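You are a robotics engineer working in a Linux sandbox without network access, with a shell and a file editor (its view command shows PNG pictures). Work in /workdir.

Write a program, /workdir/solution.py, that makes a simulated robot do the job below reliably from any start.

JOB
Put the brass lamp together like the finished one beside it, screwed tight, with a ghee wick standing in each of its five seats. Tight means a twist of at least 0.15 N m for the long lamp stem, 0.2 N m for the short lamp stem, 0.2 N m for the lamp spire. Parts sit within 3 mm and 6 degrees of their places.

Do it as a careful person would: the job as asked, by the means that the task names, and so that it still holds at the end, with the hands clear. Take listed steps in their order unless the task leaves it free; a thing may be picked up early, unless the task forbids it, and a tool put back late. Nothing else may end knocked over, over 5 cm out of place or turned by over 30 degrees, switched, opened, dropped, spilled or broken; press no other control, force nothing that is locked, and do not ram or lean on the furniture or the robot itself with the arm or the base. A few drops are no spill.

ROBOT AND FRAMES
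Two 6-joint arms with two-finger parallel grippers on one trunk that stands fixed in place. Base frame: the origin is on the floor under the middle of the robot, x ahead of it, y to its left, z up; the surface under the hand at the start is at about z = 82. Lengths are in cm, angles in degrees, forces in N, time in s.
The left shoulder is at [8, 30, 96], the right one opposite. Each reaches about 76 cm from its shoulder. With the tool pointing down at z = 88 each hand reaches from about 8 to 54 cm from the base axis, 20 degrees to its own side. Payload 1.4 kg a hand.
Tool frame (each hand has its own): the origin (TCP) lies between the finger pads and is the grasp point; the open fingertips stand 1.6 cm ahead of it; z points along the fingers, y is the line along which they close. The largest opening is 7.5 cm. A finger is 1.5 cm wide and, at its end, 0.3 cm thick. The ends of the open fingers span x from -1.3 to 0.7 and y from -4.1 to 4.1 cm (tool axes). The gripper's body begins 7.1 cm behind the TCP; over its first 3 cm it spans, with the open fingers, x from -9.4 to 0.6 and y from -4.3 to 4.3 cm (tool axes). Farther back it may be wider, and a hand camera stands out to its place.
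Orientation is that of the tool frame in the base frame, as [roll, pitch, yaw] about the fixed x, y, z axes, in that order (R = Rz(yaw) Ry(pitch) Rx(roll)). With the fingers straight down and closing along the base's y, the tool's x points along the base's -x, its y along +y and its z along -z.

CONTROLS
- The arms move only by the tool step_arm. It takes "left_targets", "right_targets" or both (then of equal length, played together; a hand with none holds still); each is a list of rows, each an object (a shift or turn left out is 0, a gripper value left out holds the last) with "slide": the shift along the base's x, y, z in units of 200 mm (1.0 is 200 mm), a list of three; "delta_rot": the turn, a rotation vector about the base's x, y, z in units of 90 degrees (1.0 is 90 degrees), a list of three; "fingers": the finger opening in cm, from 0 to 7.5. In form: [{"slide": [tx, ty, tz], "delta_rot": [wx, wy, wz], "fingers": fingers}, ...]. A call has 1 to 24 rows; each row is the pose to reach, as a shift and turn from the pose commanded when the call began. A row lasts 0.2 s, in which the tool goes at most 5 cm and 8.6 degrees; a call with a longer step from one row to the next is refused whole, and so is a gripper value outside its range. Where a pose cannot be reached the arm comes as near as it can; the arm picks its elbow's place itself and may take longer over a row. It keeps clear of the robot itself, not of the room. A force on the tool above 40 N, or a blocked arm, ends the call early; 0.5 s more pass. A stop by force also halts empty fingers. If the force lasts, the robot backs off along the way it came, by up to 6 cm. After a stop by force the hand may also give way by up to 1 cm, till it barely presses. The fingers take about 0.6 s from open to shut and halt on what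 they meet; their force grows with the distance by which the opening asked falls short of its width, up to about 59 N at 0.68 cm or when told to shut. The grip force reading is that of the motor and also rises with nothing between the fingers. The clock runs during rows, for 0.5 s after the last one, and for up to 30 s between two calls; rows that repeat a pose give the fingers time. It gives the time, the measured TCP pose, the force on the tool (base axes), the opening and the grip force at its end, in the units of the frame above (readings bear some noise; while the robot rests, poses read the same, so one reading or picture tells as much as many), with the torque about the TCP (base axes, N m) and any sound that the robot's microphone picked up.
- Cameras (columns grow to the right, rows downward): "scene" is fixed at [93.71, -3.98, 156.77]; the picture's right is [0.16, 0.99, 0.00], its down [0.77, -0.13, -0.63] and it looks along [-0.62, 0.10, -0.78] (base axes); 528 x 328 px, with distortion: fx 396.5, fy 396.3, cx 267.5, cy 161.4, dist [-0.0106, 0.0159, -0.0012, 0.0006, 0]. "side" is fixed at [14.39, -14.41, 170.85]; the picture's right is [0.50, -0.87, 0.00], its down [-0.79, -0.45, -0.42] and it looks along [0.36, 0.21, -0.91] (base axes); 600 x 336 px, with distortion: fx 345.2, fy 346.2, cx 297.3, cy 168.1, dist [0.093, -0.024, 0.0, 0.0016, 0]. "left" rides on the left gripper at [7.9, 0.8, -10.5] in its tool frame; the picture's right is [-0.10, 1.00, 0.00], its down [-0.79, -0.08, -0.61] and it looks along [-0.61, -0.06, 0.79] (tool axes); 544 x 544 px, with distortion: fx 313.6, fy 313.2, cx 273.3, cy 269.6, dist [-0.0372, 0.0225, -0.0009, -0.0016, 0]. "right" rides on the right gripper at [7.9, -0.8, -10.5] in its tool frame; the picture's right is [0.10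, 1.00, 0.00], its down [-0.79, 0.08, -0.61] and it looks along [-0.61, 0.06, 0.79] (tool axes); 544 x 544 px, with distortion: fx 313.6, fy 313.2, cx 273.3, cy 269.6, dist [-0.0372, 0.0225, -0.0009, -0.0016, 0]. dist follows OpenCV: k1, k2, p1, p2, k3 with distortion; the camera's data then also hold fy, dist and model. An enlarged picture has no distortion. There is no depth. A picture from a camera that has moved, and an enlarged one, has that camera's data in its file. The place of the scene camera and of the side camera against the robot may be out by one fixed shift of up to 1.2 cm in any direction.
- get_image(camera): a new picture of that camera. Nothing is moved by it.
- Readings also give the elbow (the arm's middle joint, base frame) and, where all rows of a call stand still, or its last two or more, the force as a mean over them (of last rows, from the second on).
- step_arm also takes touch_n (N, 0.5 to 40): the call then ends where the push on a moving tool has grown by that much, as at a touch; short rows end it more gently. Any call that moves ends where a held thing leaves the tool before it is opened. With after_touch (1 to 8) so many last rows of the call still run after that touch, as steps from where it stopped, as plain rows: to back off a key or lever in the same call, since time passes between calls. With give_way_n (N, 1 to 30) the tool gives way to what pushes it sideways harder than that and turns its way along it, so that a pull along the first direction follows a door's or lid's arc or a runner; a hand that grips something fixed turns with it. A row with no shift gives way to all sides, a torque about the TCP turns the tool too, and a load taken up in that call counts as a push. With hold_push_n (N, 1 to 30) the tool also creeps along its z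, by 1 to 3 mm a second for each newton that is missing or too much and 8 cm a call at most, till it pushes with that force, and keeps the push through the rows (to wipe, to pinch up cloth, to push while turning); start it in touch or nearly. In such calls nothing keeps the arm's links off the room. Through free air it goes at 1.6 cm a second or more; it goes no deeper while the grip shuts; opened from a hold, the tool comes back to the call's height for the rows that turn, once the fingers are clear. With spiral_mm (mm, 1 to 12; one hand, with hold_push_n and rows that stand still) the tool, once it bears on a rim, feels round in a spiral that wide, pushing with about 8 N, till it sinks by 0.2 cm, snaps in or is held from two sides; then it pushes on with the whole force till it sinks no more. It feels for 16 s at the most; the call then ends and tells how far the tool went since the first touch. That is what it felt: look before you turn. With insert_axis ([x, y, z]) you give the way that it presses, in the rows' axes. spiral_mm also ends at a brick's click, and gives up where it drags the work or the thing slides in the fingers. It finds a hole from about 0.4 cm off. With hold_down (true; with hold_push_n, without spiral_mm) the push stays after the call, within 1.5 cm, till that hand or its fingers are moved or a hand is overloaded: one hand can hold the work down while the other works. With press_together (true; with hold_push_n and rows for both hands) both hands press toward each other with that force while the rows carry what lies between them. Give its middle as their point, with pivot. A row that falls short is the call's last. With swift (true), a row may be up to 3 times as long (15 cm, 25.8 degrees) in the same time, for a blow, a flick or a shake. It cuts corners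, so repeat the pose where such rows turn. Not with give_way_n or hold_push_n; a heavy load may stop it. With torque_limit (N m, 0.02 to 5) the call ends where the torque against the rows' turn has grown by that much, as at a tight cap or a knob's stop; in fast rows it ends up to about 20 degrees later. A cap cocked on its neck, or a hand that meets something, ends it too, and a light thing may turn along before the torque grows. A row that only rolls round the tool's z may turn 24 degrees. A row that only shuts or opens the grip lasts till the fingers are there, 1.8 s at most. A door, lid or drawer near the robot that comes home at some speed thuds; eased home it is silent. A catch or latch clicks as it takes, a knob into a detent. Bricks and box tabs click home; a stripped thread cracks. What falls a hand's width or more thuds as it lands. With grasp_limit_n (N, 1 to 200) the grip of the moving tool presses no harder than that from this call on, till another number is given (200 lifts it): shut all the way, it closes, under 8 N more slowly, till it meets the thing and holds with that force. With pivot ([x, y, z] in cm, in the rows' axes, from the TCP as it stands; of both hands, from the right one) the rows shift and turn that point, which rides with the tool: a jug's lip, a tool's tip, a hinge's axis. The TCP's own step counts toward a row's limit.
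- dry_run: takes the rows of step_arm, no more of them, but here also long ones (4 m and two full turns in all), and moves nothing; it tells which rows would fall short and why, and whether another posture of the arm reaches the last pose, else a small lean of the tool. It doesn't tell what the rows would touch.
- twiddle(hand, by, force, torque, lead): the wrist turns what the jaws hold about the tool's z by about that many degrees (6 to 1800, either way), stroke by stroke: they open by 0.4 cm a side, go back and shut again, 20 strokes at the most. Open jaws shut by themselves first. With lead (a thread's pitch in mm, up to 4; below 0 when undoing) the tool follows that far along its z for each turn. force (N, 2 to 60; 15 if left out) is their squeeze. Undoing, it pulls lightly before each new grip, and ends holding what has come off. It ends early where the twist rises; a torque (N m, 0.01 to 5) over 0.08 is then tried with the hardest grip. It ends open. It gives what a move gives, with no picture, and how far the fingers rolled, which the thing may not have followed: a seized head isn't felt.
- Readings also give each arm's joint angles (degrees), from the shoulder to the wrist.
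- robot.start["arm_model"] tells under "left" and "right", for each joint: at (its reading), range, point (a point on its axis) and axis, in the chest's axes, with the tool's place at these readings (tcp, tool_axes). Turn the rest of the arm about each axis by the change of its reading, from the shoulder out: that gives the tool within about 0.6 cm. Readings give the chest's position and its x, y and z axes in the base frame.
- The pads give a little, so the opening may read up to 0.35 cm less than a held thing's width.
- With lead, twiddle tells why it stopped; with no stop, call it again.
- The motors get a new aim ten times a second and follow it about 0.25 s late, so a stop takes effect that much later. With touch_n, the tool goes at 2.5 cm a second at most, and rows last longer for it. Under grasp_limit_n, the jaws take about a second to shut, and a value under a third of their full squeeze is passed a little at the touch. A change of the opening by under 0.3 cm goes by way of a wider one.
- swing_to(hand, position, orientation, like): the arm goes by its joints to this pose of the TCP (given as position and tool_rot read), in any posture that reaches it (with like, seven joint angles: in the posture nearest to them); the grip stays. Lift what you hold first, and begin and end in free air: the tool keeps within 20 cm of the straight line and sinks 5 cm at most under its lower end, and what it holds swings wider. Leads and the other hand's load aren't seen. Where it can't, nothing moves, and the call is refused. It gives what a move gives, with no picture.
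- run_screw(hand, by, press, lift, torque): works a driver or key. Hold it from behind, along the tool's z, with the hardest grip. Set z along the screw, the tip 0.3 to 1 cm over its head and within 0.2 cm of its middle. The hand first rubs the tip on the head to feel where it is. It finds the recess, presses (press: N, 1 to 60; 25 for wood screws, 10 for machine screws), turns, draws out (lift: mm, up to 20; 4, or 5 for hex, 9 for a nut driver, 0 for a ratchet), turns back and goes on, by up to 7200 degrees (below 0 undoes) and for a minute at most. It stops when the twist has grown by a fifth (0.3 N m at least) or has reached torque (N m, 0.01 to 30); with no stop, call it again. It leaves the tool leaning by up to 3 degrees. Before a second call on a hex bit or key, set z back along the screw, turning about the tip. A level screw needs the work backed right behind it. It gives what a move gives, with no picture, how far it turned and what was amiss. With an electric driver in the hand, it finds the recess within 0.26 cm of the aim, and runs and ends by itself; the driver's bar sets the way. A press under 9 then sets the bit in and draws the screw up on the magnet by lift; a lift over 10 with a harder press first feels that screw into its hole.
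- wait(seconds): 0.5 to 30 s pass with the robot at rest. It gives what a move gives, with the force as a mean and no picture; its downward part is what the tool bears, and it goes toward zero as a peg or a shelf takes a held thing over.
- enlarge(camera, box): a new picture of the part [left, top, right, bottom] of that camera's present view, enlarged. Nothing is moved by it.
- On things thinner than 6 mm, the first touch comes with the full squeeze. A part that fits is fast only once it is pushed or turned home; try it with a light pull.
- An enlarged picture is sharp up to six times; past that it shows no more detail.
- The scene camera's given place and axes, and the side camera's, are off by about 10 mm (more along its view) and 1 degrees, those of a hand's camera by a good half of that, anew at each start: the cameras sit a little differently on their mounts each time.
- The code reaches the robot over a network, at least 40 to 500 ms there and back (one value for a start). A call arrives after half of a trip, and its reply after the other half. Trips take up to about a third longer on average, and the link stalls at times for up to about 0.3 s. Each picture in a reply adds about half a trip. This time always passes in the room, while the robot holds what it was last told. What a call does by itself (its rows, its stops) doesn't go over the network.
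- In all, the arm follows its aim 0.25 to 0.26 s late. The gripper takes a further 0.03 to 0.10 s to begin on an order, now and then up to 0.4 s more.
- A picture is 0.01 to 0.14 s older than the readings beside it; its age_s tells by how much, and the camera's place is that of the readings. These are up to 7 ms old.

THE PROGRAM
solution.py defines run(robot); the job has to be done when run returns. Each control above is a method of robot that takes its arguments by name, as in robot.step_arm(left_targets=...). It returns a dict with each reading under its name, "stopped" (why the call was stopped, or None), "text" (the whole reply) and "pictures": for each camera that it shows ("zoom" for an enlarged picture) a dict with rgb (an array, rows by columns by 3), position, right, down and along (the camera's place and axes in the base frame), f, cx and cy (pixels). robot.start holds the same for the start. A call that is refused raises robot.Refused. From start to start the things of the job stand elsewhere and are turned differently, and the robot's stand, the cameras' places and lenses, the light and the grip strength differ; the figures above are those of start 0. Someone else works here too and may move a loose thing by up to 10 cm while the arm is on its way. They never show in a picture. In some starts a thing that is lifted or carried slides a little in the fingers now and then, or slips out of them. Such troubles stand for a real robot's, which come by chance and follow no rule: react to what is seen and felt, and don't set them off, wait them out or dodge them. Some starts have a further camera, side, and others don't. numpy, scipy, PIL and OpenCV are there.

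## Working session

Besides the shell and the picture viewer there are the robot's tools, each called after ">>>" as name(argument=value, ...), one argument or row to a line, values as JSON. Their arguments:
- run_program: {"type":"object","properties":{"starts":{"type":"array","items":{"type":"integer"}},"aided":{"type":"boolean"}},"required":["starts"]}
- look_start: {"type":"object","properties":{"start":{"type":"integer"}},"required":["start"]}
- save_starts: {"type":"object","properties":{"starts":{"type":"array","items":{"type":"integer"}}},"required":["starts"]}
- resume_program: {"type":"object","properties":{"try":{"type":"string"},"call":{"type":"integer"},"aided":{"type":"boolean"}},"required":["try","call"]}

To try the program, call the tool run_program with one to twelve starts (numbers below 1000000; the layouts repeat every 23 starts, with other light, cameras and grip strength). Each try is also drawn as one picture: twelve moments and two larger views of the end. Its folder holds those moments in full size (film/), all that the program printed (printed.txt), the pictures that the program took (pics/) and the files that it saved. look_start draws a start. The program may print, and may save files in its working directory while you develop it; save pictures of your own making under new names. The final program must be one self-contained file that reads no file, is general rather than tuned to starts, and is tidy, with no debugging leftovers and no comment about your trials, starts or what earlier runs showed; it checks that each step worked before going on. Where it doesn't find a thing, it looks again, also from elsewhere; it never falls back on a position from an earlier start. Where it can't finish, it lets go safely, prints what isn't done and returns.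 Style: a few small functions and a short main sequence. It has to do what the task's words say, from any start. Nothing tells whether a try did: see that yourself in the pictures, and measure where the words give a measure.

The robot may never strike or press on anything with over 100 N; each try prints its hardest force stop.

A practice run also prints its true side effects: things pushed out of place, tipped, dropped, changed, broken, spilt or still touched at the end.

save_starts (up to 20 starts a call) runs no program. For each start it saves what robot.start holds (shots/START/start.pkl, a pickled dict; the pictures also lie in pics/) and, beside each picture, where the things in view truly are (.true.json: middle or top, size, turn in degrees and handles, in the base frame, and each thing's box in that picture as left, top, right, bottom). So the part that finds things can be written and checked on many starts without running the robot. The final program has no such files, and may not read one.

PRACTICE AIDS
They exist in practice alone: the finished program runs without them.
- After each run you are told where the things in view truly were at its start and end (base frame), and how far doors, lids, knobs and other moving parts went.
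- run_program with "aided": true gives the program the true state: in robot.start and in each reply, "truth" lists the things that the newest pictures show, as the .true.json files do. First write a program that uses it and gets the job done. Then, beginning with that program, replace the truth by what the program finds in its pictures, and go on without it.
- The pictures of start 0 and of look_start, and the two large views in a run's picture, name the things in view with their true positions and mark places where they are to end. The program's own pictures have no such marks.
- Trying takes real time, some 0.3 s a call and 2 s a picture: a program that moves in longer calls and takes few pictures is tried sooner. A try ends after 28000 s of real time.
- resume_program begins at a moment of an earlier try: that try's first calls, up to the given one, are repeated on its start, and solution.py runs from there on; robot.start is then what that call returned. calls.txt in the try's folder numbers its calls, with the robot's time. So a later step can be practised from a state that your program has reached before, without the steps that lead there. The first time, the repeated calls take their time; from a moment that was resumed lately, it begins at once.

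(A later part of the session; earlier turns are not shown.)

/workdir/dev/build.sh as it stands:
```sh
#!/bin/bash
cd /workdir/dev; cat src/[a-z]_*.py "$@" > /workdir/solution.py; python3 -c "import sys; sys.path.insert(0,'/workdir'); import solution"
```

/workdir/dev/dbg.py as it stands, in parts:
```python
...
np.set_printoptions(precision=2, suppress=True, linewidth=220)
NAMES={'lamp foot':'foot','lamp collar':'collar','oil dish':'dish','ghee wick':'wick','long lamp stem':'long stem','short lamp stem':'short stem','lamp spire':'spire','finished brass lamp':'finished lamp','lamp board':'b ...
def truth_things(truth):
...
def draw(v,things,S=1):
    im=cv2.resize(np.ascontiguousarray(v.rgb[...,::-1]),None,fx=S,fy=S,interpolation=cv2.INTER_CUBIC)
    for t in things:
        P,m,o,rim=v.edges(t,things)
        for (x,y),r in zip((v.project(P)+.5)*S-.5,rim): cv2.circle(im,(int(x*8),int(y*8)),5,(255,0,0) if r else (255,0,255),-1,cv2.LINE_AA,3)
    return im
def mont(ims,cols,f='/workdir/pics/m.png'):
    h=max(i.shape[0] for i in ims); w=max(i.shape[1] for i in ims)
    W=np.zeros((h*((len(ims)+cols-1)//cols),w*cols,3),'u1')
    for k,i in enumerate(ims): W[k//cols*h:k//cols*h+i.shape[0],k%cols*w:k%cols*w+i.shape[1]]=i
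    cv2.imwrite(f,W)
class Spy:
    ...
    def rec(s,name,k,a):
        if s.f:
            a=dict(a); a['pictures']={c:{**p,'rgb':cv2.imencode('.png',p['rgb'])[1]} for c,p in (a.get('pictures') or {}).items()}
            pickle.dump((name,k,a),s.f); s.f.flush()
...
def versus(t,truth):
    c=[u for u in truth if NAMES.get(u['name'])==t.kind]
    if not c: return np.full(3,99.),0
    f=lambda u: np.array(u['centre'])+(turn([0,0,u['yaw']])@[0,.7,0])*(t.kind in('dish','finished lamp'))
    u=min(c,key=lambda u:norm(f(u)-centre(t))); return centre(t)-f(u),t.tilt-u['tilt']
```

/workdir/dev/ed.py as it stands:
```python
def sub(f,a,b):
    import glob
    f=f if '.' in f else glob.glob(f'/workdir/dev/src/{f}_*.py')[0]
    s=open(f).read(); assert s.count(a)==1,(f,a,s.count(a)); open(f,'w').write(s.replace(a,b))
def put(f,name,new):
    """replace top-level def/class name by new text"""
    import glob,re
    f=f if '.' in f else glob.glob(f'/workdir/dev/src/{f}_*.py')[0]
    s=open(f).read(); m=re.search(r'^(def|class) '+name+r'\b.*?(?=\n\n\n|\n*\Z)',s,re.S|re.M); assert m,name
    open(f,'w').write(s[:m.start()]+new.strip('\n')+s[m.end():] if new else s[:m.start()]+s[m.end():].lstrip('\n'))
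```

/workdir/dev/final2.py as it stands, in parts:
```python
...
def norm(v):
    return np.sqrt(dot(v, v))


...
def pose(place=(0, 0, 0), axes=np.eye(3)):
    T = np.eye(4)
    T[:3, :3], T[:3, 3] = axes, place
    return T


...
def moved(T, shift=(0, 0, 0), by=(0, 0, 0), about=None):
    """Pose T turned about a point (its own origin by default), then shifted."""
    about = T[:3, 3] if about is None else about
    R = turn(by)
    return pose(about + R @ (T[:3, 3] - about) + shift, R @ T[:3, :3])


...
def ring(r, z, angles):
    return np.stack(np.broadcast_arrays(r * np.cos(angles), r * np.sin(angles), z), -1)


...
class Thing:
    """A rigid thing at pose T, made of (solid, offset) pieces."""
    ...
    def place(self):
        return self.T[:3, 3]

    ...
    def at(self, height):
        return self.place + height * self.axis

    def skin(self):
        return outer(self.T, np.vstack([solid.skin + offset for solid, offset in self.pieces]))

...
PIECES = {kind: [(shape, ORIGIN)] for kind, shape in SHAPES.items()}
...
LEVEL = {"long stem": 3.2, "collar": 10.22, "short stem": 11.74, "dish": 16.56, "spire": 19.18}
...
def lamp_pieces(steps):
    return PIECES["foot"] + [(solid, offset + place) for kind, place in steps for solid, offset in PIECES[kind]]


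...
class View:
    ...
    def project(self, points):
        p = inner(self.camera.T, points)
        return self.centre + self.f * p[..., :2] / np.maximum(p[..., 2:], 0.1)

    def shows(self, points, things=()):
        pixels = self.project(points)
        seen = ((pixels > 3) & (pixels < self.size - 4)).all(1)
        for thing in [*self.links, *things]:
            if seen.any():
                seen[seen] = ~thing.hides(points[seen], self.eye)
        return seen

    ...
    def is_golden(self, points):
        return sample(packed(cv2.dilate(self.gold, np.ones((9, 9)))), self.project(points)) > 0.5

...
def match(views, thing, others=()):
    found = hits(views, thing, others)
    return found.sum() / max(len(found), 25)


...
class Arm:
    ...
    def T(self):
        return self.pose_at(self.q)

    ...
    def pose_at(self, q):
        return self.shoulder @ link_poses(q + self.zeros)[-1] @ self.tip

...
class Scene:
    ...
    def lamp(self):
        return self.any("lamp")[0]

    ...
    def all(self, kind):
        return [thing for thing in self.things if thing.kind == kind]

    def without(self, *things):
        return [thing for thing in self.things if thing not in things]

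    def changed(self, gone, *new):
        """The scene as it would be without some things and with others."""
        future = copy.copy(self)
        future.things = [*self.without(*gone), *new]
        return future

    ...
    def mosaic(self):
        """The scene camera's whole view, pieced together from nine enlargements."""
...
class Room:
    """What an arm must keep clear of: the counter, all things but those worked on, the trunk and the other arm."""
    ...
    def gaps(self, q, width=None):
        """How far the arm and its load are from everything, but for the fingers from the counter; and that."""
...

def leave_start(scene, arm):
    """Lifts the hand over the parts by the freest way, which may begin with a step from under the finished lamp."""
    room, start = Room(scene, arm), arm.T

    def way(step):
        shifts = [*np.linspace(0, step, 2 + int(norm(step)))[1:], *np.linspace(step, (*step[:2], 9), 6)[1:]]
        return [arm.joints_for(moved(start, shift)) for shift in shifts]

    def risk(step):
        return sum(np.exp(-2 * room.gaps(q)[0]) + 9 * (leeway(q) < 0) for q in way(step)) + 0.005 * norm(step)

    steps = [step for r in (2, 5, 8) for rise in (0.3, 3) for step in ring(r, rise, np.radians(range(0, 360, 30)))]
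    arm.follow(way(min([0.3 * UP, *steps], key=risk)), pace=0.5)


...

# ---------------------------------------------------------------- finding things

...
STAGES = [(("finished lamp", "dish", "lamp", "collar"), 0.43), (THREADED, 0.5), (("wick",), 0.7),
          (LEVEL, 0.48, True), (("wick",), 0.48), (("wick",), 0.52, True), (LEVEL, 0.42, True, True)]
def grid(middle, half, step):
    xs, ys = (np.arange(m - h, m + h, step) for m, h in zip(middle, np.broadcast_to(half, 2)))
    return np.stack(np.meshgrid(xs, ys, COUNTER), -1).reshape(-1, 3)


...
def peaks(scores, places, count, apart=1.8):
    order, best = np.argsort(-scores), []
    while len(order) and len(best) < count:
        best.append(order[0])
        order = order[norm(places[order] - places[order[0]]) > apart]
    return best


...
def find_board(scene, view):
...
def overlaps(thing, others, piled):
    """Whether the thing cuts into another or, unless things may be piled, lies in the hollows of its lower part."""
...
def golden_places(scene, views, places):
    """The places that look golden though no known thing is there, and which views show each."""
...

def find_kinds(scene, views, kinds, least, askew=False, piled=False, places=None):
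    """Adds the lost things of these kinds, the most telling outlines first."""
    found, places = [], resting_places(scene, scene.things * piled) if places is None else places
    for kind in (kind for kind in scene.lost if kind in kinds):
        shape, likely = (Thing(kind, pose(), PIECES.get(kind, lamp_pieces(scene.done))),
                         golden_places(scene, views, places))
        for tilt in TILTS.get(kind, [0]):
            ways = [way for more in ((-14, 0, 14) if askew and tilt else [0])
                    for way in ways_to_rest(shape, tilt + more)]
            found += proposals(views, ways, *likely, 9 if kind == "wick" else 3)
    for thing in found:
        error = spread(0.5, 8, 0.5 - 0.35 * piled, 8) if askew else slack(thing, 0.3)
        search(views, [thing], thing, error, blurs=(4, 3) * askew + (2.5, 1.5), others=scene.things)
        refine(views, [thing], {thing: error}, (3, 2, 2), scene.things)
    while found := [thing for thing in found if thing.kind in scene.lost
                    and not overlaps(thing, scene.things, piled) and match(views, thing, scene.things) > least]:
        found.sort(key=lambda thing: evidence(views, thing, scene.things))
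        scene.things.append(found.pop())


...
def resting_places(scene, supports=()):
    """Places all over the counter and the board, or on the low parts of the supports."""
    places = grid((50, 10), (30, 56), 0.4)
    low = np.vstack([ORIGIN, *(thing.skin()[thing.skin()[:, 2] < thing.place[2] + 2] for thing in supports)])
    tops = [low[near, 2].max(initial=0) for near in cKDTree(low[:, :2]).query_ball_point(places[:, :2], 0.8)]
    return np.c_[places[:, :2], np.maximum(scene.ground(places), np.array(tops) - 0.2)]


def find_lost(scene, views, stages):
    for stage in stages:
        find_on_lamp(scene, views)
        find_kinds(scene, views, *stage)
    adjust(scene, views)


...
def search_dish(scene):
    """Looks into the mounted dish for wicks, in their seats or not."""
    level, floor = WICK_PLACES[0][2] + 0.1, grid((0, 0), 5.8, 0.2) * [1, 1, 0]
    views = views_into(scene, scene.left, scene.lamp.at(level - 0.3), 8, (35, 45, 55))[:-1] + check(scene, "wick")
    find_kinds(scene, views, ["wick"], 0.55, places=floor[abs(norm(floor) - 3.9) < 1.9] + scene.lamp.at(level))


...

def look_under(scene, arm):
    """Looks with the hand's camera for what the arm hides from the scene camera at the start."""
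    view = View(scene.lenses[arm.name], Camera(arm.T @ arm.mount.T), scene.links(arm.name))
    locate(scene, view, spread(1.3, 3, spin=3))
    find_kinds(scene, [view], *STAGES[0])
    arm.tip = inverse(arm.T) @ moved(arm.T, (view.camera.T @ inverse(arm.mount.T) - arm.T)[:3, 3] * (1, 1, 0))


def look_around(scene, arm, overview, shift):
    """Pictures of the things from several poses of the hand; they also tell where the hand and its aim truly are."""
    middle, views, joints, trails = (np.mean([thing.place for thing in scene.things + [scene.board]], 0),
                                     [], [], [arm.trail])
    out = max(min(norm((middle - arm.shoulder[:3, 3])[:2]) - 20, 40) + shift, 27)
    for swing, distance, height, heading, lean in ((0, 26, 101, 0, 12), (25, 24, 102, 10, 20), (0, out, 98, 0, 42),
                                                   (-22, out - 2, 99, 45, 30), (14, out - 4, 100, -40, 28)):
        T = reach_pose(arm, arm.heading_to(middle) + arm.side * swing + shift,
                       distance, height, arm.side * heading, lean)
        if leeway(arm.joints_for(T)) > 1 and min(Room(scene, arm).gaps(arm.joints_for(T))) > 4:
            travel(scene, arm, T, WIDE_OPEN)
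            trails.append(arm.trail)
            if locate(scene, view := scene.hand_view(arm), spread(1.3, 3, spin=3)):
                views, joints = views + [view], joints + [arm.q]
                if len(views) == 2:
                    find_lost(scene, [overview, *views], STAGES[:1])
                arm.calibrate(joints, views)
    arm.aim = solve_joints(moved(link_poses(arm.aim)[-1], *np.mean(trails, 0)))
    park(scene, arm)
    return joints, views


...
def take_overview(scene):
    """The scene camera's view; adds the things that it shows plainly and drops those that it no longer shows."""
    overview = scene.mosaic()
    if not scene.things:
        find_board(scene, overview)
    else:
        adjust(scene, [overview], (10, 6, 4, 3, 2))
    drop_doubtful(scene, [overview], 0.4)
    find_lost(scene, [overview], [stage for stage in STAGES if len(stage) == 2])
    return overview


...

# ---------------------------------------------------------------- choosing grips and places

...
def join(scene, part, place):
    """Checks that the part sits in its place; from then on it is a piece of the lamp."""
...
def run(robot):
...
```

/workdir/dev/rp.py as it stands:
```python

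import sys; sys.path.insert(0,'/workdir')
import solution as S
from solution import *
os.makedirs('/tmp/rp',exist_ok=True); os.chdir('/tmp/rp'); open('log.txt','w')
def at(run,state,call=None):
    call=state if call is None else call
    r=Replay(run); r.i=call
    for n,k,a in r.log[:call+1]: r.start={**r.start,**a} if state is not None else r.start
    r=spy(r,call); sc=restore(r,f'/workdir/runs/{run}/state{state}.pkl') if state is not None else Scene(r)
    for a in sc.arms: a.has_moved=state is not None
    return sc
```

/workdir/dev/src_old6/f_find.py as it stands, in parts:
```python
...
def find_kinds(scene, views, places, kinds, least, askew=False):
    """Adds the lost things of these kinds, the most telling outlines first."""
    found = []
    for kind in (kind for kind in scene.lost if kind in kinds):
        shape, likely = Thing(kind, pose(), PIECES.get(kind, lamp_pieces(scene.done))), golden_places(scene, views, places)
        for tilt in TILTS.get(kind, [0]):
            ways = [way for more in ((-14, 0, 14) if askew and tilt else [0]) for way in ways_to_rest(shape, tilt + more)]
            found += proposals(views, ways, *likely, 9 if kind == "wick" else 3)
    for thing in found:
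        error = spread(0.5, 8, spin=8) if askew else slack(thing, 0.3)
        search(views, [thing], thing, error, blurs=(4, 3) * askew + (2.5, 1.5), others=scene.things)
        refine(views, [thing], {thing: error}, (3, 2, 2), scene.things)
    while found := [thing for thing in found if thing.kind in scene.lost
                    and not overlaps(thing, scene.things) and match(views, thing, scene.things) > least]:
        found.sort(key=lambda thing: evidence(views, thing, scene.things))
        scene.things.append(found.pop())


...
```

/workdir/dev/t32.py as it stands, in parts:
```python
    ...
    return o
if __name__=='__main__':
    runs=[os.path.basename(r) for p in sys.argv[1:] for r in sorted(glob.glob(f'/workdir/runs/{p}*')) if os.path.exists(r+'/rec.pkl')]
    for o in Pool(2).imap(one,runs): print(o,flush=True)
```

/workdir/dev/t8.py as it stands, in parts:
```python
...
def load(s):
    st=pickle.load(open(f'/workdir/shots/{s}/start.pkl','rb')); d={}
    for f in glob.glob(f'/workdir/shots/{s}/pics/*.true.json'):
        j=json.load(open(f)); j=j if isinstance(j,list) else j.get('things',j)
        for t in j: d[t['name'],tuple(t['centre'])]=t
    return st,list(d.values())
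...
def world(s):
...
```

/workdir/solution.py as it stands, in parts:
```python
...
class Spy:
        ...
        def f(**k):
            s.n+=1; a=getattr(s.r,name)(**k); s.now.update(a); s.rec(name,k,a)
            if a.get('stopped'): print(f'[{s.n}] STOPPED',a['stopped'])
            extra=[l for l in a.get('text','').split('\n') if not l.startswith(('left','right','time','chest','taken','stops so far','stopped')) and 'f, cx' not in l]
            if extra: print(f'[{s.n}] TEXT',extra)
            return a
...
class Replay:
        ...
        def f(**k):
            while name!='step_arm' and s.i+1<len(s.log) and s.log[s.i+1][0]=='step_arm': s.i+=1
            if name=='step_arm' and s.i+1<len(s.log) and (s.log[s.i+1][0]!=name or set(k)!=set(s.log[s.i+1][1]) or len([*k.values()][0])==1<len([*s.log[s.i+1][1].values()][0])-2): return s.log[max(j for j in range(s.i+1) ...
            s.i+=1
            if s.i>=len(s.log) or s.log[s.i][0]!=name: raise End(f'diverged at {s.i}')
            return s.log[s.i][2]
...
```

```bash
cd /workdir/dev && python3 - <<'E'
from ed import sub
sub('f','''def look_around(scene''','''def possible_lamps(scene, arm, overview):
    """As long as the finished lamp is not found, one at each place near the hand that the overview can't rule out."""
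    def is_possible(lamp):
        rim = lamp.place + ring(5.5, LEVEL["dish"] + 1, np.arange(0, 6.2, 0.5))
        return ((overview.is_golden(rim) | ~overview.shows(rim)).mean() > 0.8
                and Room(scene.changed(scene.things, lamp), arm).gaps(arm.q)[0] > 0)

    lamps = [Thing("finished lamp", pose(place)) for place in grid(arm.T[:2, 3], 22, 2.5)]
    return [lamp for lamp in lamps if lamp.kind in scene.lost and is_possible(lamp)]


def look_around(scene''')
sub('f','            leave_start(scene, arm)','            leave_start(scene.changed((), *possible_lamps(scene, arm, overview)), arm)')
E
./build.sh dbg.py dbg2.py; cat > t37.py <<'E'
from t32 import *
def one(run):
    sc=at(run,None,0)
    ov=sc.mosaic(); find_board(sc,ov); find_lost(sc,[ov],[s for s in STAGES if len(s)==2]); L=int(run.split("start")[1])%23
    truth=sc.robot.start['truth']; off=np.median([versus(t,truth)[0] for t in sc.things if t.kind!='lamp'],0)
    import t8; real=t8.world(L).all('finished lamp'); 
    tl=[t for t in truth_things(truth) if t.kind=='finished lamp'] or real
    for t in tl: t.T=moved(t.T,off)
    a=sc.left; look_under(sc,a); o=f'{run} L{L} {"LOST" if "finished lamp" in sc.lost else "found"} {tl[0].place[:2].round() if tl else ""}'
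    def trial(a,world,tag):
        def follow(path,**k):
            nonlocal o
            R=Room(sc.changed(sc.all('finished lamp')),a); F=Room(sc.changed(sc.things,*tl),a)
            o+=f' | {tag} {(a.pose_at(path[-1])-a.T)[:2,3].round()} parts {R.gaps(a.q)[0]:.1f}>{min(R.gaps(q)[0] for q in path):.1f} lamp {F.gaps(a.q)[0]:.1f}>{min(F.gaps(q)[0] for q in path):.1f}'
        a.follow=follow; leave_start(world,a)
    trial(a,sc,'old'); t0=time.time()
    blind=sc.changed(sc.all('finished lamp')); ph=possible_lamps(blind,a,ov); trial(a,blind.changed((),*ph),f'ph{len(ph)}')
    return (o+f' t{time.time()-t0:.0f} R{len(possible_lamps(blind,sc.right,ov))}').replace('. ',' ').replace('.]',']').replace('  ',' ').replace('_start',' ')
if __name__=='__main__':
    runs={r.split('start')[1]:os.path.basename(r) for p in sys.argv[1:] for r in sorted(glob.glob(f'/workdir/runs/{p}*')) if os.path.exists(r+'/rec.pkl')}
    for o in Pool(2).imap(one,runs.values()): print(o,flush=True)
E
OMP_NUM_THREADS=1 timeout 560 python3 t37.py 032 025
```

```text
032 139 L1 LOST [42 49] | old [0 0] parts 3.4>3.6 lamp 5.0>4.3 | ph10 [0 0] parts 3.4>3.6 lamp 5.0>4.3 t6 R90
032 140 L2 found [47 44] | old [ 2 -4] parts 3.7>3.0 lamp 1.4>1.9 | ph67 [ 0 -8] parts 3.7>1.9 lamp 1.4>2.0 t30 R53
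032 141 L3 found [56 52] | old [-0 2] parts 1.3>2.0 lamp 6.0>5.4 | ph7 [-2 -4] parts 1.3>0.8 lamp 6.0>6.0 t4 R25
032 148 L10 LOST [51 40] | old [-0 0] parts 2.1>2.3 lamp 0.4>-0.5 | ph61 [-4 -7] parts 2.1>2.5 lamp 0.4>0.6 t27 R38
032 207 L0 LOST [56 43] | old [0 2] parts 1.7>2.4 lamp 1.4>0.3 | ph54 [0 0] parts 1.7>1.7 lamp 1.4>0.8 t27 R38
032 55 L9 found [51 44] | old [-0 -2] parts 0.6>1.2 lamp 1.9>1.8 | ph48 [ 4 -7] parts 0.6>0.6 lamp 1.9>2.6 t23 R48
025 101 L9 found [53 44] | old [ 0 -2] parts 0.6>1.2 lamp 1.8>1.6 | ph44 [ 4 -7] parts 0.6>1.3 lamp 1.8>2.4 t21 R77
025 105 L13 found [53 51] | old [0 0] parts 3.8>4.1 lamp 6.0>6.0 | ph34 [ 0 -5] parts 3.8>1.4 lamp 6.0>6.0 t21 R104
025 109 L17 LOST [51 42] | old [-0 0] parts 6.0>6.0 lamp 0.7>0.0 | ph92 [ 1 -2] parts 6.0>6.0 lamp 0.7>0.6 t55 R36
025 114 L22 found [45 36] | old [ 2 -4] parts 5.1>2.8 lamp 1.5>1.9 | ph26 [-0 -5] parts 5.1>1.3 lamp 1.5>2.0 t15 R2
025 49 L3 found [54 51] | old [-3 4] parts 0.7>1.5 lamp 6.0>3.7 | ph44 [ 4 -3] parts 0.7>0.5 lamp 6.0>6.0 t26 R0
025 51 L5 found [51 39] | old [-4 -7] parts 2.5>2.5 lamp -0.6>-0.3 | ph40 [-4 -7] parts 2.5>2.5 lamp -0.6>-0.3 t23 R49
025 66 L20 LOST [48 55] | old [-0 0] parts 5.0>5.2 lamp 6.0>6.0 | ph0 [-0 0] parts 5.0>5.2 lamp 6.0>6.0 t2 R102
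025 93 L1 LOST [43 50] | old [0 0] parts 2.6>2.8 lamp 4.2>4.0 | ph30 [ 2 -4] parts 2.6>2.2 lamp 4.2>4.9 t19 R67
```

```bash
cd /workdir/dev && python3 - <<'E'
from ed import sub, put
put('f','possible_lamps','''
def dish_places(scene, view):
    """The places where the view allows for the finished lamp by its dish alone, as its foot may be out of sight."""
    places = resting_places(scene)
    rims = [places + offset for offset in ring(5.5, LEVEL["dish"] + 1, np.arange(0, 6.2, 0.5))]
    golden, shown = np.array([(view.is_golden(rim), view.shows(rim)) for rim in rims]).transpose(1, 0, 2)
    places = places[(golden & shown).sum(0) > 0.6 * shown.sum(0) + 1]
    return places, np.ones((1, len(places)), bool)
''')
sub('f','            leave_start(scene.changed((), *possible_lamps(scene, arm, overview)), arm)','            leave_start(scene, arm)')
sub('f','askew=False, piled=False, places=None):','askew=False, piled=False, likely=None):')
sub('f','''    found, places = [], resting_places(scene, scene.things * piled) if places is None else places
    for kind in (kind for kind in scene.lost if kind in kinds):
        shape, likely = (Thing(kind, pose(), PIECES.get(kind, lamp_pieces(scene.done))),
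                         golden_places(scene, views, places))
''','''    found = []
    for kind in (kind for kind in scene.lost if kind in kinds):
        shape = Thing(kind, pose(), PIECES.get(kind, lamp_pieces(scene.done)))
        likely = likely or golden_places(scene, views, resting_places(scene, scene.things * piled))
''')
sub('f','''    find_kinds(scene, views, ["wick"], 0.55, places=floor[abs(norm(floor) - 3.9) < 1.9] + scene.lamp.at(level))''',
'''    places = floor[abs(norm(floor) - 3.9) < 1.9] + scene.lamp.at(level)
    find_kinds(scene, views, ["wick"], 0.55, likely=golden_places(scene, views, places))''')
sub('f','''if len(stage) == 2])
    return overview''','''if len(stage) == 2])
    find_kinds(scene, [overview], ["finished lamp"], 0.43, likely=dish_places(scene, overview))
    return overview''')
E
./build.sh dbg.py dbg2.py; cat > t37.py <<'E'
from t32 import *
import t8
def one(run):
    sc=at(run,None,0); f=f'/tmp/ov_{run}.pkl'
    ov=sc.mosaic(); L=int(run.split("start")[1])%23
    if os.path.exists(f): 
        sc.camera.T,sc.board.T,th=pickle.load(open(f,'rb')); sc.things=[Thing(k,T,PIECES.get(k,PIECES['foot'])) for k,T in th]
    else:
        find_board(sc,ov); find_lost(sc,[ov],[s for s in STAGES if len(s)==2]); pickle.dump((sc.camera.T,sc.board.T,[(t.kind,t.T) for t in sc.things]),open(f,'wb'))
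    truth=sc.robot.start['truth']; off=np.median([versus(t,truth)[0] for t in sc.things if t.kind!='lamp'],0)
    tl=[t for t in truth_things(truth) if t.kind=='finished lamp'] or t8.world(L).all('finished lamp')
    for t in tl: t.T=moved(t.T,off)
    was=sc.all('finished lamp'); sc.things=sc.without(*was); t0=time.time(); lk=dish_places(sc,ov); t1=time.time()
    find_kinds(sc,[ov],['finished lamp'],0.3,likely=lk); now=sc.all('finished lamp')
    ys=np.arange(20,70,.5); pix=ov.project(np.c_[0*ys+46,ys,0*ys+99.5]); edge=ys[((pix<ov.size)&(pix>0)).all(1)].max()
    o=f'{run} L{L} {tl[0].place[:2].round() if tl else ""} edge{edge:.0f} {"found" if was else "LOST"} n{len(lk[0])} '+(f'e{(now[0].place-tl[0].place)[:2].round(1)} m{match([ov],now[0],sc.things):.2f}' if now else 'NONE')+f' t{t1-t0:.1f}/{time.time()-t1:.0f}'
    return o.replace('. ',' ').replace('.]',']').replace('  ',' ').replace('_start',' ')
if __name__=='__main__':
    runs={r.split('start')[1]:os.path.basename(r) for p in sys.argv[1:] for r in sorted(glob.glob(f'/workdir/runs/{p}*')) if os.path.exists(r+'/rec.pkl')}
    for o in Pool(2).imap(one,runs.values()): print(o,flush=True)
E
OMP_NUM_THREADS=1 timeout 570 python3 t37.py 032 025 027
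```

```text
032 139 L1 [42 49] edge44 LOST n45 NONE t0.5/1
032 140 L2 [47 44] edge44 found n819 e[0.4 0.2] m0.61 t0.5/1
032 141 L3 [56 52] edge67 found n412 e[-0.3 0.2] m0.44 t0.6/1
032 148 L10 [51 40] edge44 LOST n842 e[-0  0.3] m0.71 t0.5/1
032 207 L0 [56 43] edge41 LOST n132 e[-0.7 0.5] m0.70 t0.5/1
032 55 L9 [51 44] edge70 found n723 e[0.4 0.2] m0.68 t0.6/1
025 101 L9 [53 44] edge70 found n458 e[0.4 0.1] m0.63 t0.6/1
025 105 L13 [53 51] edge54 found n388 e[-0.1 0.2] m0.62 t0.6/1
025 109 L17 [51 42] edge38 LOST n80 NONE t0.6/1
025 114 L22 [45 36] edge42 found n888 e[0 0.2] m0.68 t0.6/1
025 49 L3 [54 51] edge70 found n442 e[0.4 0.1] m0.69 t0.6/1
025 51 L5 [51 39] edge70 LOST n5 NONE t0.6/0
025 66 L20 [48 55] edge56 LOST n455 e[-0.6 0.4] m0.64 t0.6/1
025 93 L1 [43 50] edge70 LOST n18 NONE t0.6/1
027 119 L4 [54 45] edge70 found n663 e[0.2 0 ] m0.61 t0.7/1
027 121 L6 [57 45] edge66 found n971 e[-0.4 0.3] m0.66 t0.6/2
027 122 L7 [57 35] edge64 found n567 e[0.3 0.1] m0.43 t0.6/1
027 123 L8 [51 40] edge70 found n399 e[0.2 0.2] m0.49 t0.6/1
027 126 L11 [55 33] edge36 LOST n120 e[-0.4 0.2] m0.86 t0.5/1
027 127 L12 [56 42] edge55 found n661 e[0.3 0 ] m0.75 t0.6/1
027 129 L14 [60 35] edge66 found n559 e[0.2 0.1] m0.72 t0.5/1
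027 130 L15 [49 41] edge60 found n363 e[-0.4 0.2] m0.67 t0.4/1
```

```bash
cd /workdir/runs && python3 - <<'E'
import cv2,numpy as np
rows=[]
for r in ('025_start109','025_start51','025_start93'):
    a=cv2.imread(r+'/pics/000_scene.png'); a=cv2.resize(a,(528,328)); b=cv2.resize(cv2.imread(r+'/pics/000_left.png'),(328,328),interpolation=cv2.INTER_AREA); rows.append(np.hstack([a,b]))
cv2.imwrite('/workdir/pics/m.png',np.vstack(rows))
E
```

```text
(no output)
```

View /workdir/pics/m.png

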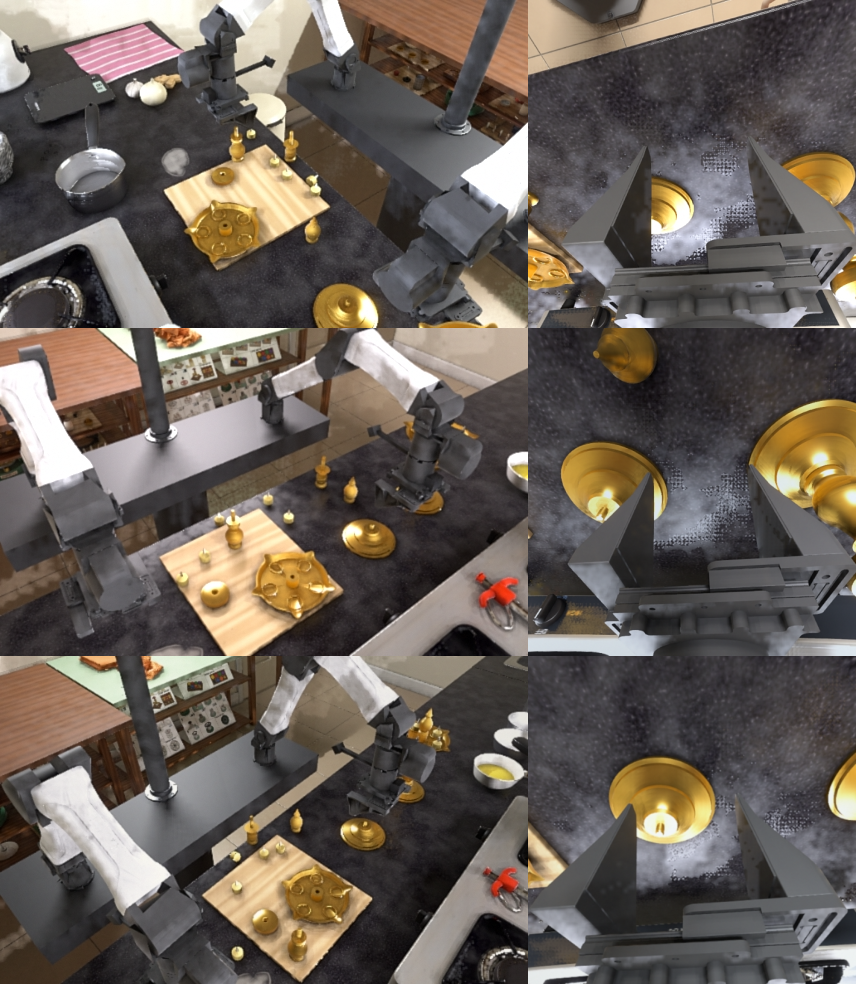

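```bash
cd /workdir/dev && python3 - <<'E'
from ed import sub, put
s=open('final2.py').read()
a=s.index('# ---------------------------------------------------------------- finding things'); b=s.index('# ---------------------------------------------------------------- choosing grips')
open('src/f_find.py','w').write('\n\n'+s[a:b].strip('\n')+'\n')
sub('f','''arm.T)[:3, 3] * (1, 1, 0))
''','''arm.T)[:3, 3] * (1, 1, 0))
    return view


def glimpsed_lamps(scene, arm, views):
    """While too little of the finished lamp shows to fit it: where near the hand the golden patches suggest it."""
    places, scores = grid(arm.T[:2, 3], 25, 1.5), 0
    for view, offset in itertools.product(views, Thing("finished lamp", pose()).skin()[::23] * (0.85, 0.85, 1)):
        scores += view.shows(places + offset, scene.things) * (view.is_golden(places + offset) - 0.6)
    lamps = [Thing("finished lamp", pose(places[i])) for i in peaks(scores, places, 3) if scores[i] > 0]
    return [lamp for lamp in lamps if lamp.kind in scene.lost and not overlaps(lamp, scene.things, False)]
''')
sub('f','''            look_under(scene, arm)
            leave_start(scene, arm)''','''            lamps = glimpsed_lamps(scene, arm, [overview, look_under(scene, arm)])
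            leave_start(scene.changed((), *lamps), arm)''')
E
./build.sh dbg.py dbg2.py; cat > t37.py <<'E'
from t32 import *
import t8
def one(run):
    sc=at(run,None,0); f=f'/tmp/ov_{run}.pkl'
    ov=sc.mosaic(); L=int(run.split("start")[1])%23
    if os.path.exists(f): 
        sc.camera.T,sc.board.T,th=pickle.load(open(f,'rb')); sc.things=[Thing(k,T,PIECES.get(k,PIECES['foot'])) for k,T in th]
    else:
        find_board(sc,ov); find_lost(sc,[ov],[s for s in STAGES if len(s)==2]); pickle.dump((sc.camera.T,sc.board.T,[(t.kind,t.T) for t in sc.things]),open(f,'wb'))
    truth=sc.robot.start['truth']; off=np.median([versus(t,truth)[0] for t in sc.things if t.kind!='lamp'],0)
    tl=[t for t in truth_things(truth) if t.kind=='finished lamp'] or t8.world(L).all('finished lamp')
    for t in tl: t.T=moved(t.T,off)
    a=sc.left; v=look_under(sc,a); o=f'{run[4:]} L{L} {"LOST" if "finished lamp" in sc.lost else "ok"} {tl[0].place[:2].round() if tl else ""}'
    def trial(a,world,tag):
        def follow(path,**k):
            nonlocal o
            R=Room(sc.changed(sc.all('finished lamp')),a); F=Room(sc.changed(sc.things,*tl),a)
            o+=f' {tag} go{(a.pose_at(path[-1])-a.T)[:2,3].round()} parts {R.gaps(a.q)[0]:.1f}>{min(R.gaps(q)[0] for q in path):.1f} lamp {F.gaps(a.q)[0]:.1f}>{min(F.gaps(q)[0] for q in path):.1f}'
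        a.follow=follow; leave_start(world,a)
    t0=time.time()
    blind=sc.changed(sc.all('finished lamp')); ph=glimpsed_lamps(blind,a,[ov,v]); trial(a,blind.changed((),*ph),'e'+','.join('%.1f'%norm(p.place-tl[0].place) for p in ph if tl))
    return (o+f' t{time.time()-t0:.0f} R{len(glimpsed_lamps(blind,sc.right,[ov,look_under(blind,sc.right)]))}').replace('. ',' ').replace('.]',']').replace('  ',' ').replace('start','').replace('-0 ','0 ')
if __name__=='__main__':
    runs={r.split('start')[1]:os.path.basename(r) for p in sys.argv[1:] for r in sorted(glob.glob(f'/workdir/runs/{p}*')) if os.path.exists(r+'/rec.pkl')}
    for o in Pool(2).imap(one,runs.values()): print(o,flush=True)
E
OMP_NUM_THREADS=1 timeout 570 python3 t37.py 032 025 027
```

```text
139 L1 LOST [42 49] e24.8 go[0 0] parts 3.4>3.6 lamp 5.0>4.3 t2 R0
140 L2 ok [47 44] e1.1,1.1,2.3 go[ 4 -7] parts 3.7>3.1 lamp 1.4>1.9 t2 R0
141 L3 ok [56 52] e1.4,1.6,3.3 go[0 2] parts 1.3>2.0 lamp 6.0>5.4 t2 R0
148 L10 LOST [51 40] e1.1,2.1,1.1 go[ 0 -8] parts 2.1>2.1 lamp 0.4>0.6 t2 R0
207 L0 LOST [56 43] e0.6,1.6,2.5 go[-8 0] parts 1.7>1.7 lamp 1.4>1.7 t2 R0
55 L9 ok [51 44] e0.8,2.4,2.2 go[-7 -4] parts 0.6>1.1 lamp 1.9>2.3 t2 R2
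101 L9 ok [53 44] e1.6,2.2,4.1 go[-7 -4] parts 0.6>1.0 lamp 1.8>2.2 t2 R0
105 L13 ok [53 51] e0.3,1.9,2.4 go[0 0] parts 3.8>4.1 lamp 6.0>6.0 t2 R0
109 L17 LOST [51 42] e5.5,1.3,3.4 go[ 0 -5] parts 6.0>6.0 lamp 0.7>1.1 t2 R0
114 L22 ok [45 36] e0.6,1.6,1.9 go[ 2 -4] parts 5.1>2.8 lamp 1.5>1.9 t3 R0
49 L3 ok [54 51] e0.8,1.4,2.9 go[0 2] parts 0.7>1.3 lamp 6.0>4.0 t2 R0
51 L5 ok [51 39] e0.8,2.4,2.7 go[-4 -7] parts 2.5>2.5 lamp -0.6>-0.3 t3 R0
66 L20 LOST [48 55] e2.9,1.8,5.0 go[0 0] parts 5.0>5.2 lamp 6.0>6.0 t2 R0
93 L1 LOST [43 50] e4.2 go[0 0] parts 2.6>2.8 lamp 4.2>4.0 t2 R0
119 L4 ok [54 45] e0.4,1.9,2.7 go[0 -5] parts 5.0>5.0 lamp 2.8>3.0 t2 R0
121 L6 ok [57 45] e0.5,3.5,2.3 go[-2 0] parts 3.3>4.2 lamp 2.9>2.9 t2 R0
122 L7 ok [57 35] e1.1,2.6,2.0 go[-2 0] parts 2.2>2.5 lamp -0.1>-0.1 t2 R0
123 L8 ok [51 40] e0.5,2.1,2.3 go[-4 -7] parts 6.0>2.4 lamp 0.2>0.4 t2 R0
126 L11 LOST [55 33] e go[0 0] parts 5.8>5.8 lamp 2.1>2.1 t1 R0
127 L12 ok [56 42] e1.5,1.4,3.3 go[0 0] parts 1.9>2.0 lamp 1.3>1.6 t2 R0
129 L14 ok [60 35] e1.4,1.3,1.7 go[-5 0] parts 5.6>6.0 lamp 1.3>1.8 t2 R0
130 L15 ok [49 41] e3.4,1.5,1.4 go[-4 -7] parts 5.3>3.0 lamp 0.1>0.7 t2 R0
```

```bash
cd /workdir/dev && cat > t38.py <<'E'
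from t37 import *
ims=[]
for run in sys.argv[1:]:
    sc=at(run,None,0); ov=sc.mosaic()
    sc.camera.T,sc.board.T,th=pickle.load(open(f'/tmp/ov_{run}.pkl','rb')); sc.things=[Thing(k,T,PIECES.get(k,PIECES['foot'])) for k,T in th]
    a=sc.left; v=look_under(sc,a); print(run,sc.lost,[(t.kind,t.place.round()) for t in sc.things if t.place[1]>15])
    sc.things=sc.without(*sc.all('finished lamp'))
    places, scores = grid(a.T[:2, 3], 25, 1.5), 0
    for view, offset in itertools.product([ov,v], Thing("finished lamp", pose()).skin()[::23] * (0.85, 0.85, 1)):
        scores += view.shows(places + offset, sc.things) * (view.is_golden(places + offset) - 0.6)
    print([(places[i][:2].round(),round(scores[i],1),overlaps(Thing("finished lamp", pose(places[i])),sc.things,False)) for i in peaks(scores,places,6)])
    ims+=[cv2.resize(draw(ov,sc.things),(660,410),interpolation=cv2.INTER_AREA),cv2.resize(draw(v,sc.things),(410,410),interpolation=cv2.INTER_AREA)]
mont(ims,2)
E
OMP_NUM_THREADS=1 python3 t38.py 027_start126 032_start139;  (OMP_NUM_THREADS=1 timeout 520 python3 t37.py 023 021 020 | grep -vE "^(49|51|66|93) ")
```

```text
027_start126 ['finished lamp', 'lamp'] [('short stem', array([47., 21., 82.])), ('wick', array([41., 17., 82.])), ('wick', array([50., 27., 83.]))]
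[(array([55., 55.]), np.float64(0.0), False), (array([ 9., 53.]), np.float64(0.0), False), (array([13., 53.]), np.float64(0.0), False), (array([16., 53.]), np.float64(0.0), False), (array([19., 53.]), np.float64(0.0), False), (array([34., 52.]), np.float64(0.0), False)]
032_start139 ['finished lamp'] [('lamp', array([42., 26., 82.])), ('spire', array([28., 16., 82.]))]
[(array([17., 53.]), np.float64(1.0), False), (array([17., 32.]), np.float64(0.0), False), (array([14., 32.]), np.float64(0.0), False), (array([20., 34.]), np.float64(0.0), False), (array([23., 34.]), np.float64(0.0), False), (array([22., 32.]), np.float64(0.0), False)]
56 L10 ok [52 38] e0.7,1.4,3.6 go[-4 -7] parts 1.0>1.4 lamp -0.5>0.3 t2 R0
65 L19 ok [59 58] e1.9,3.9,2.0 go[0 0] parts 1.8>2.1 lamp 6.0>6.0 t2 R0
92 L0 LOST [55 45] e go[0 0] parts 6.0>6.0 lamp 2.3>0.9 t1 R0
94 L2 ok [46 44] e1.5,2.8,2.3 go[ 4 -7] parts 3.4>3.0 lamp 2.3>3.1 t3 R0
100 L8 ok [52 41] e0.8,2.3,2.5 go[ 0 -8] parts 6.0>2.0 lamp 0.2>0.3 t3 R0
103 L11 LOST [54 34] e5.1,6.4,7.0 go[-2 0] parts 4.9>5.6 lamp 1.2>1.9 t2 R0
106 L14 ok [59 34] e1.0,1.5,3.1 go[-2 0] parts 5.4>5.9 lamp 1.1>1.6 t3 R0
107 L15 ok [48 41] e0.2,4.1,1.9 go[-4 -7] parts 5.1>2.1 lamp 0.4>0.9 t3 R0
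110 L18 LOST [55 40] e20.1,23.5,25.5 go[0 0] parts 3.7>3.7 lamp 0.8>0.8 t3 R0
52 L6 ok [60 44] e3.1,2.1,1.0 go[-1 -2] parts 3.0>3.3 lamp 2.4>2.7 t3 R0
55 L9 ok [51 44] e0.8,2.4,2.2 go[-7 -4] parts 0.6>1.1 lamp 1.9>2.3 t3 R2
63 L17 ok [52 42] e0.9,1.2,2.4 go[0 -8] parts 6.0>6.0 lamp 0.7>1.3 t3 R0
73 L4 LOST [51 45] e go[0 0] parts 4.4>4.7 lamp 3.0>1.4 t2 R0
81 L12 ok [57 45] e0.9,1.5,2.9 go[-5 0] parts 2.6>2.6 lamp 3.0>3.1 t3 R0
82 L13 ok [51 51] e0.1,2.0,3.0 go[0 0] parts 3.7>4.0 lamp 6.0>5.6 t3 R1
85 L16 LOST [54 49] e2.6,0.9,4.6 go[0 0] parts 1.6>1.7 lamp 5.4>3.9 t3 R0
91 L22 ok [47 35] e2.0,0.2,4.1 go[ 3 -4] parts 4.8>2.9 lamp 1.4>1.9 t3 R0
```

View /workdir/pics/m.png

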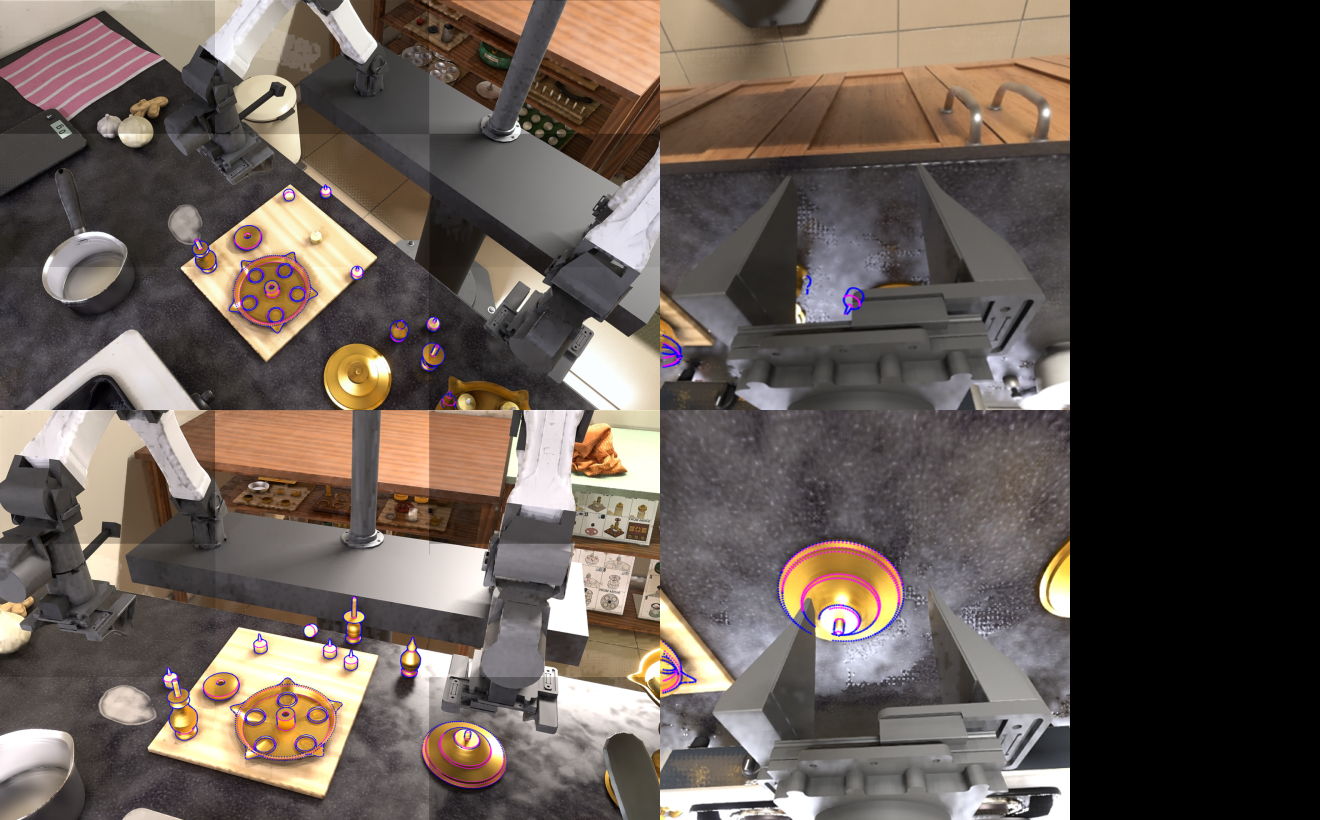

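```bash
cd /workdir/dev && cat > t39.py <<'E'
from t37 import *
def one(run):
    sc=at(run,None,0); ov=sc.mosaic(); L=int(run.split("start")[1])%23
    sc.camera.T,sc.board.T,th=pickle.load(open(f'/tmp/ov_{run}.pkl','rb')); sc.things=[Thing(k,T,PIECES.get(k,PIECES['foot'])) for k,T in th]
    truth=sc.robot.start['truth']; off=np.median([versus(t,truth)[0] for t in sc.things if t.kind!='lamp'],0)
    tl=[t for t in truth_things(truth) if t.kind=='finished lamp'] or t8.world(L).all('finished lamp')
    a=sc.left; v=look_under(sc,a); lost=sc.lost
    sc.things=sc.without(*sc.all('finished lamp')); places=grid(a.T[:2, 3], 25, 1.5); offs=Thing("finished lamp", pose()).skin()[::23] * (0.85, 0.85, 1)
    A=np.array([[(view.shows(places+o,sc.things),view.is_golden(places+o)) for o in offs] for view in (ov,v)])
    return run,lost,tl[0].place+off,places,offs,A,a.T[:3,3],[t.place for t in sc.all('lamp')]
if __name__=='__main__':
    runs=[f[8:-4] for f in sorted(glob.glob('/tmp/ov_*.pkl'))]; runs=list({r.split('start')[1]:r for r in runs}.values())
    pickle.dump(Pool(2).map(one,runs),open('/tmp/gl.pkl','wb'))
E
OMP_NUM_THREADS=1 timeout 570 python3 t39.py; cat > t40.py <<'E'
import sys; sys.path.insert(0,'/workdir')
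from solution import *
D=pickle.load(open('/tmp/gl.pkl','rb')); print(len(D),len(D[0][4]),np.histogram(D[0][4][:,2],[0,2,4,16,19,30])[0])
for pen in ((.6,.6),(.5,.5),(.4,.4),(.3,.3),(.5,.2),(.5,.1),(.3,.1)):
  for cnt,apart in((3,1.8),(5,3)):
    bad=[];far=0
    for run,lost,true,places,offs,A,hand,foot in D:
        s=sum((A[i,:,0]*(A[i,:,1]-pen[i])).sum(0) for i in (0,1))
        P=[places[i] for i in peaks(s,places,cnt,apart) if s[i]>0 and all(norm(places[i]-f)>9 for f in foot)]; e=[norm(p-true) for p in P]
        far+=sum(x>8 for x in e)
        if min(e,default=99)>3: bad.append(run.split('start')[1]+('L' if 'finished lamp' in lost else '')+':%.0f'%min(e,default=99))
    print(pen,cnt,far,bad)
for run,lost,true,places,offs,A,hand,foot in D:
    if 'finished lamp' in lost:
        i=norm(places-true).argmin(); print(run,lost,true[:2].round(),[(int(A[k,:,0,i].sum()),int((A[k,:,0,i]&A[k,:,1,i]).sum())) for k in(0,1)])
E
python3 t40.py
```

```text
38 121 [21  4 24 58 14]
(0.6, 0.6) 3 8 ['73L:21', '103L:5', '110L:20', '92L:38', '126L:99', '139L:25']
(0.6, 0.6) 5 25 ['110L:20', '92L:3', '126L:99', '139L:25']
(0.5, 0.5) 3 11 ['73L:41', '103L:5', '92L:38', '109L:3', '126L:4', '139L:25']
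(0.5, 0.5) 5 27 ['103L:5', '92L:3', '126L:4', '139L:25']
(0.4, 0.4) 3 19 ['52:3', '73L:41', '103L:5', '92L:38', '93L:39', '109L:37', '126L:6', '139L:45']
(0.4, 0.4) 5 38 ['52:3', '73L:22', '103L:5', '92L:4', '109L:4', '126L:5', '139L:25']
(0.3, 0.3) 3 25 ['52:37', '73L:39', '103L:5', '92L:38', '93L:39', '109L:37', '126L:7', '139L:45']
(0.3, 0.3) 5 42 ['52:3', '73L:21', '103L:5', '92L:37', '93L:37', '109L:18', '126L:4', '139L:43']
(0.5, 0.2) 3 12 ['73L:41', '103L:5', '92L:38', '109L:3', '126L:4', '139L:45']
(0.5, 0.2) 5 27 ['73L:3', '103L:5', '92L:4', '109L:4', '139L:25']
(0.5, 0.1) 3 12 ['52:3', '73L:41', '103L:5', '92L:38', '93L:6', '109L:3', '126L:4', '139L:44']
(0.5, 0.1) 5 25 ['73L:3', '92L:4', '139L:44']
(0.3, 0.1) 3 24 ['52:37', '73L:39', '103L:5', '92L:38', '93L:39', '109L:37', '126L:7', '139L:44']
(0.3, 0.1) 5 41 ['52:3', '73L:21', '103L:5', '92L:6', '93L:39', '109L:4', '126L:7', '139L:43']
020_start73 ['finished lamp'] [51. 45.] [(0, 0), (7, 7)]
020_start85 ['finished lamp'] [54. 49.] [(101, 100), (30, 7)]
021_start103 ['finished lamp'] [54. 34.] [(21, 20), (14, 1)]
021_start110 ['finished lamp'] [55. 40.] [(81, 51), (6, 1)]
021_start92 ['finished lamp', 'short stem'] [55. 45.] [(12, 10), (4, 2)]
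025_start93 ['finished lamp'] [43. 50.] [(1, 1), (2, 1)]
025_start66 ['finished lamp'] [48. 55.] [(104, 87), (4, 0)]
025_start109 ['finished lamp'] [51. 42.] [(2, 1), (11, 8)]
027_start126 ['finished lamp', 'lamp'] [55. 33.] [(9, 6), (7, 0)]
032_start139 ['finished lamp'] [42. 49.] [(28, 10), (3, 3)]
032_start148 ['finished lamp'] [51. 40.] [(101, 93), (9, 4)]
032_start207 ['finished lamp'] [56. 43.] [(40, 36), (0, 0)]
```

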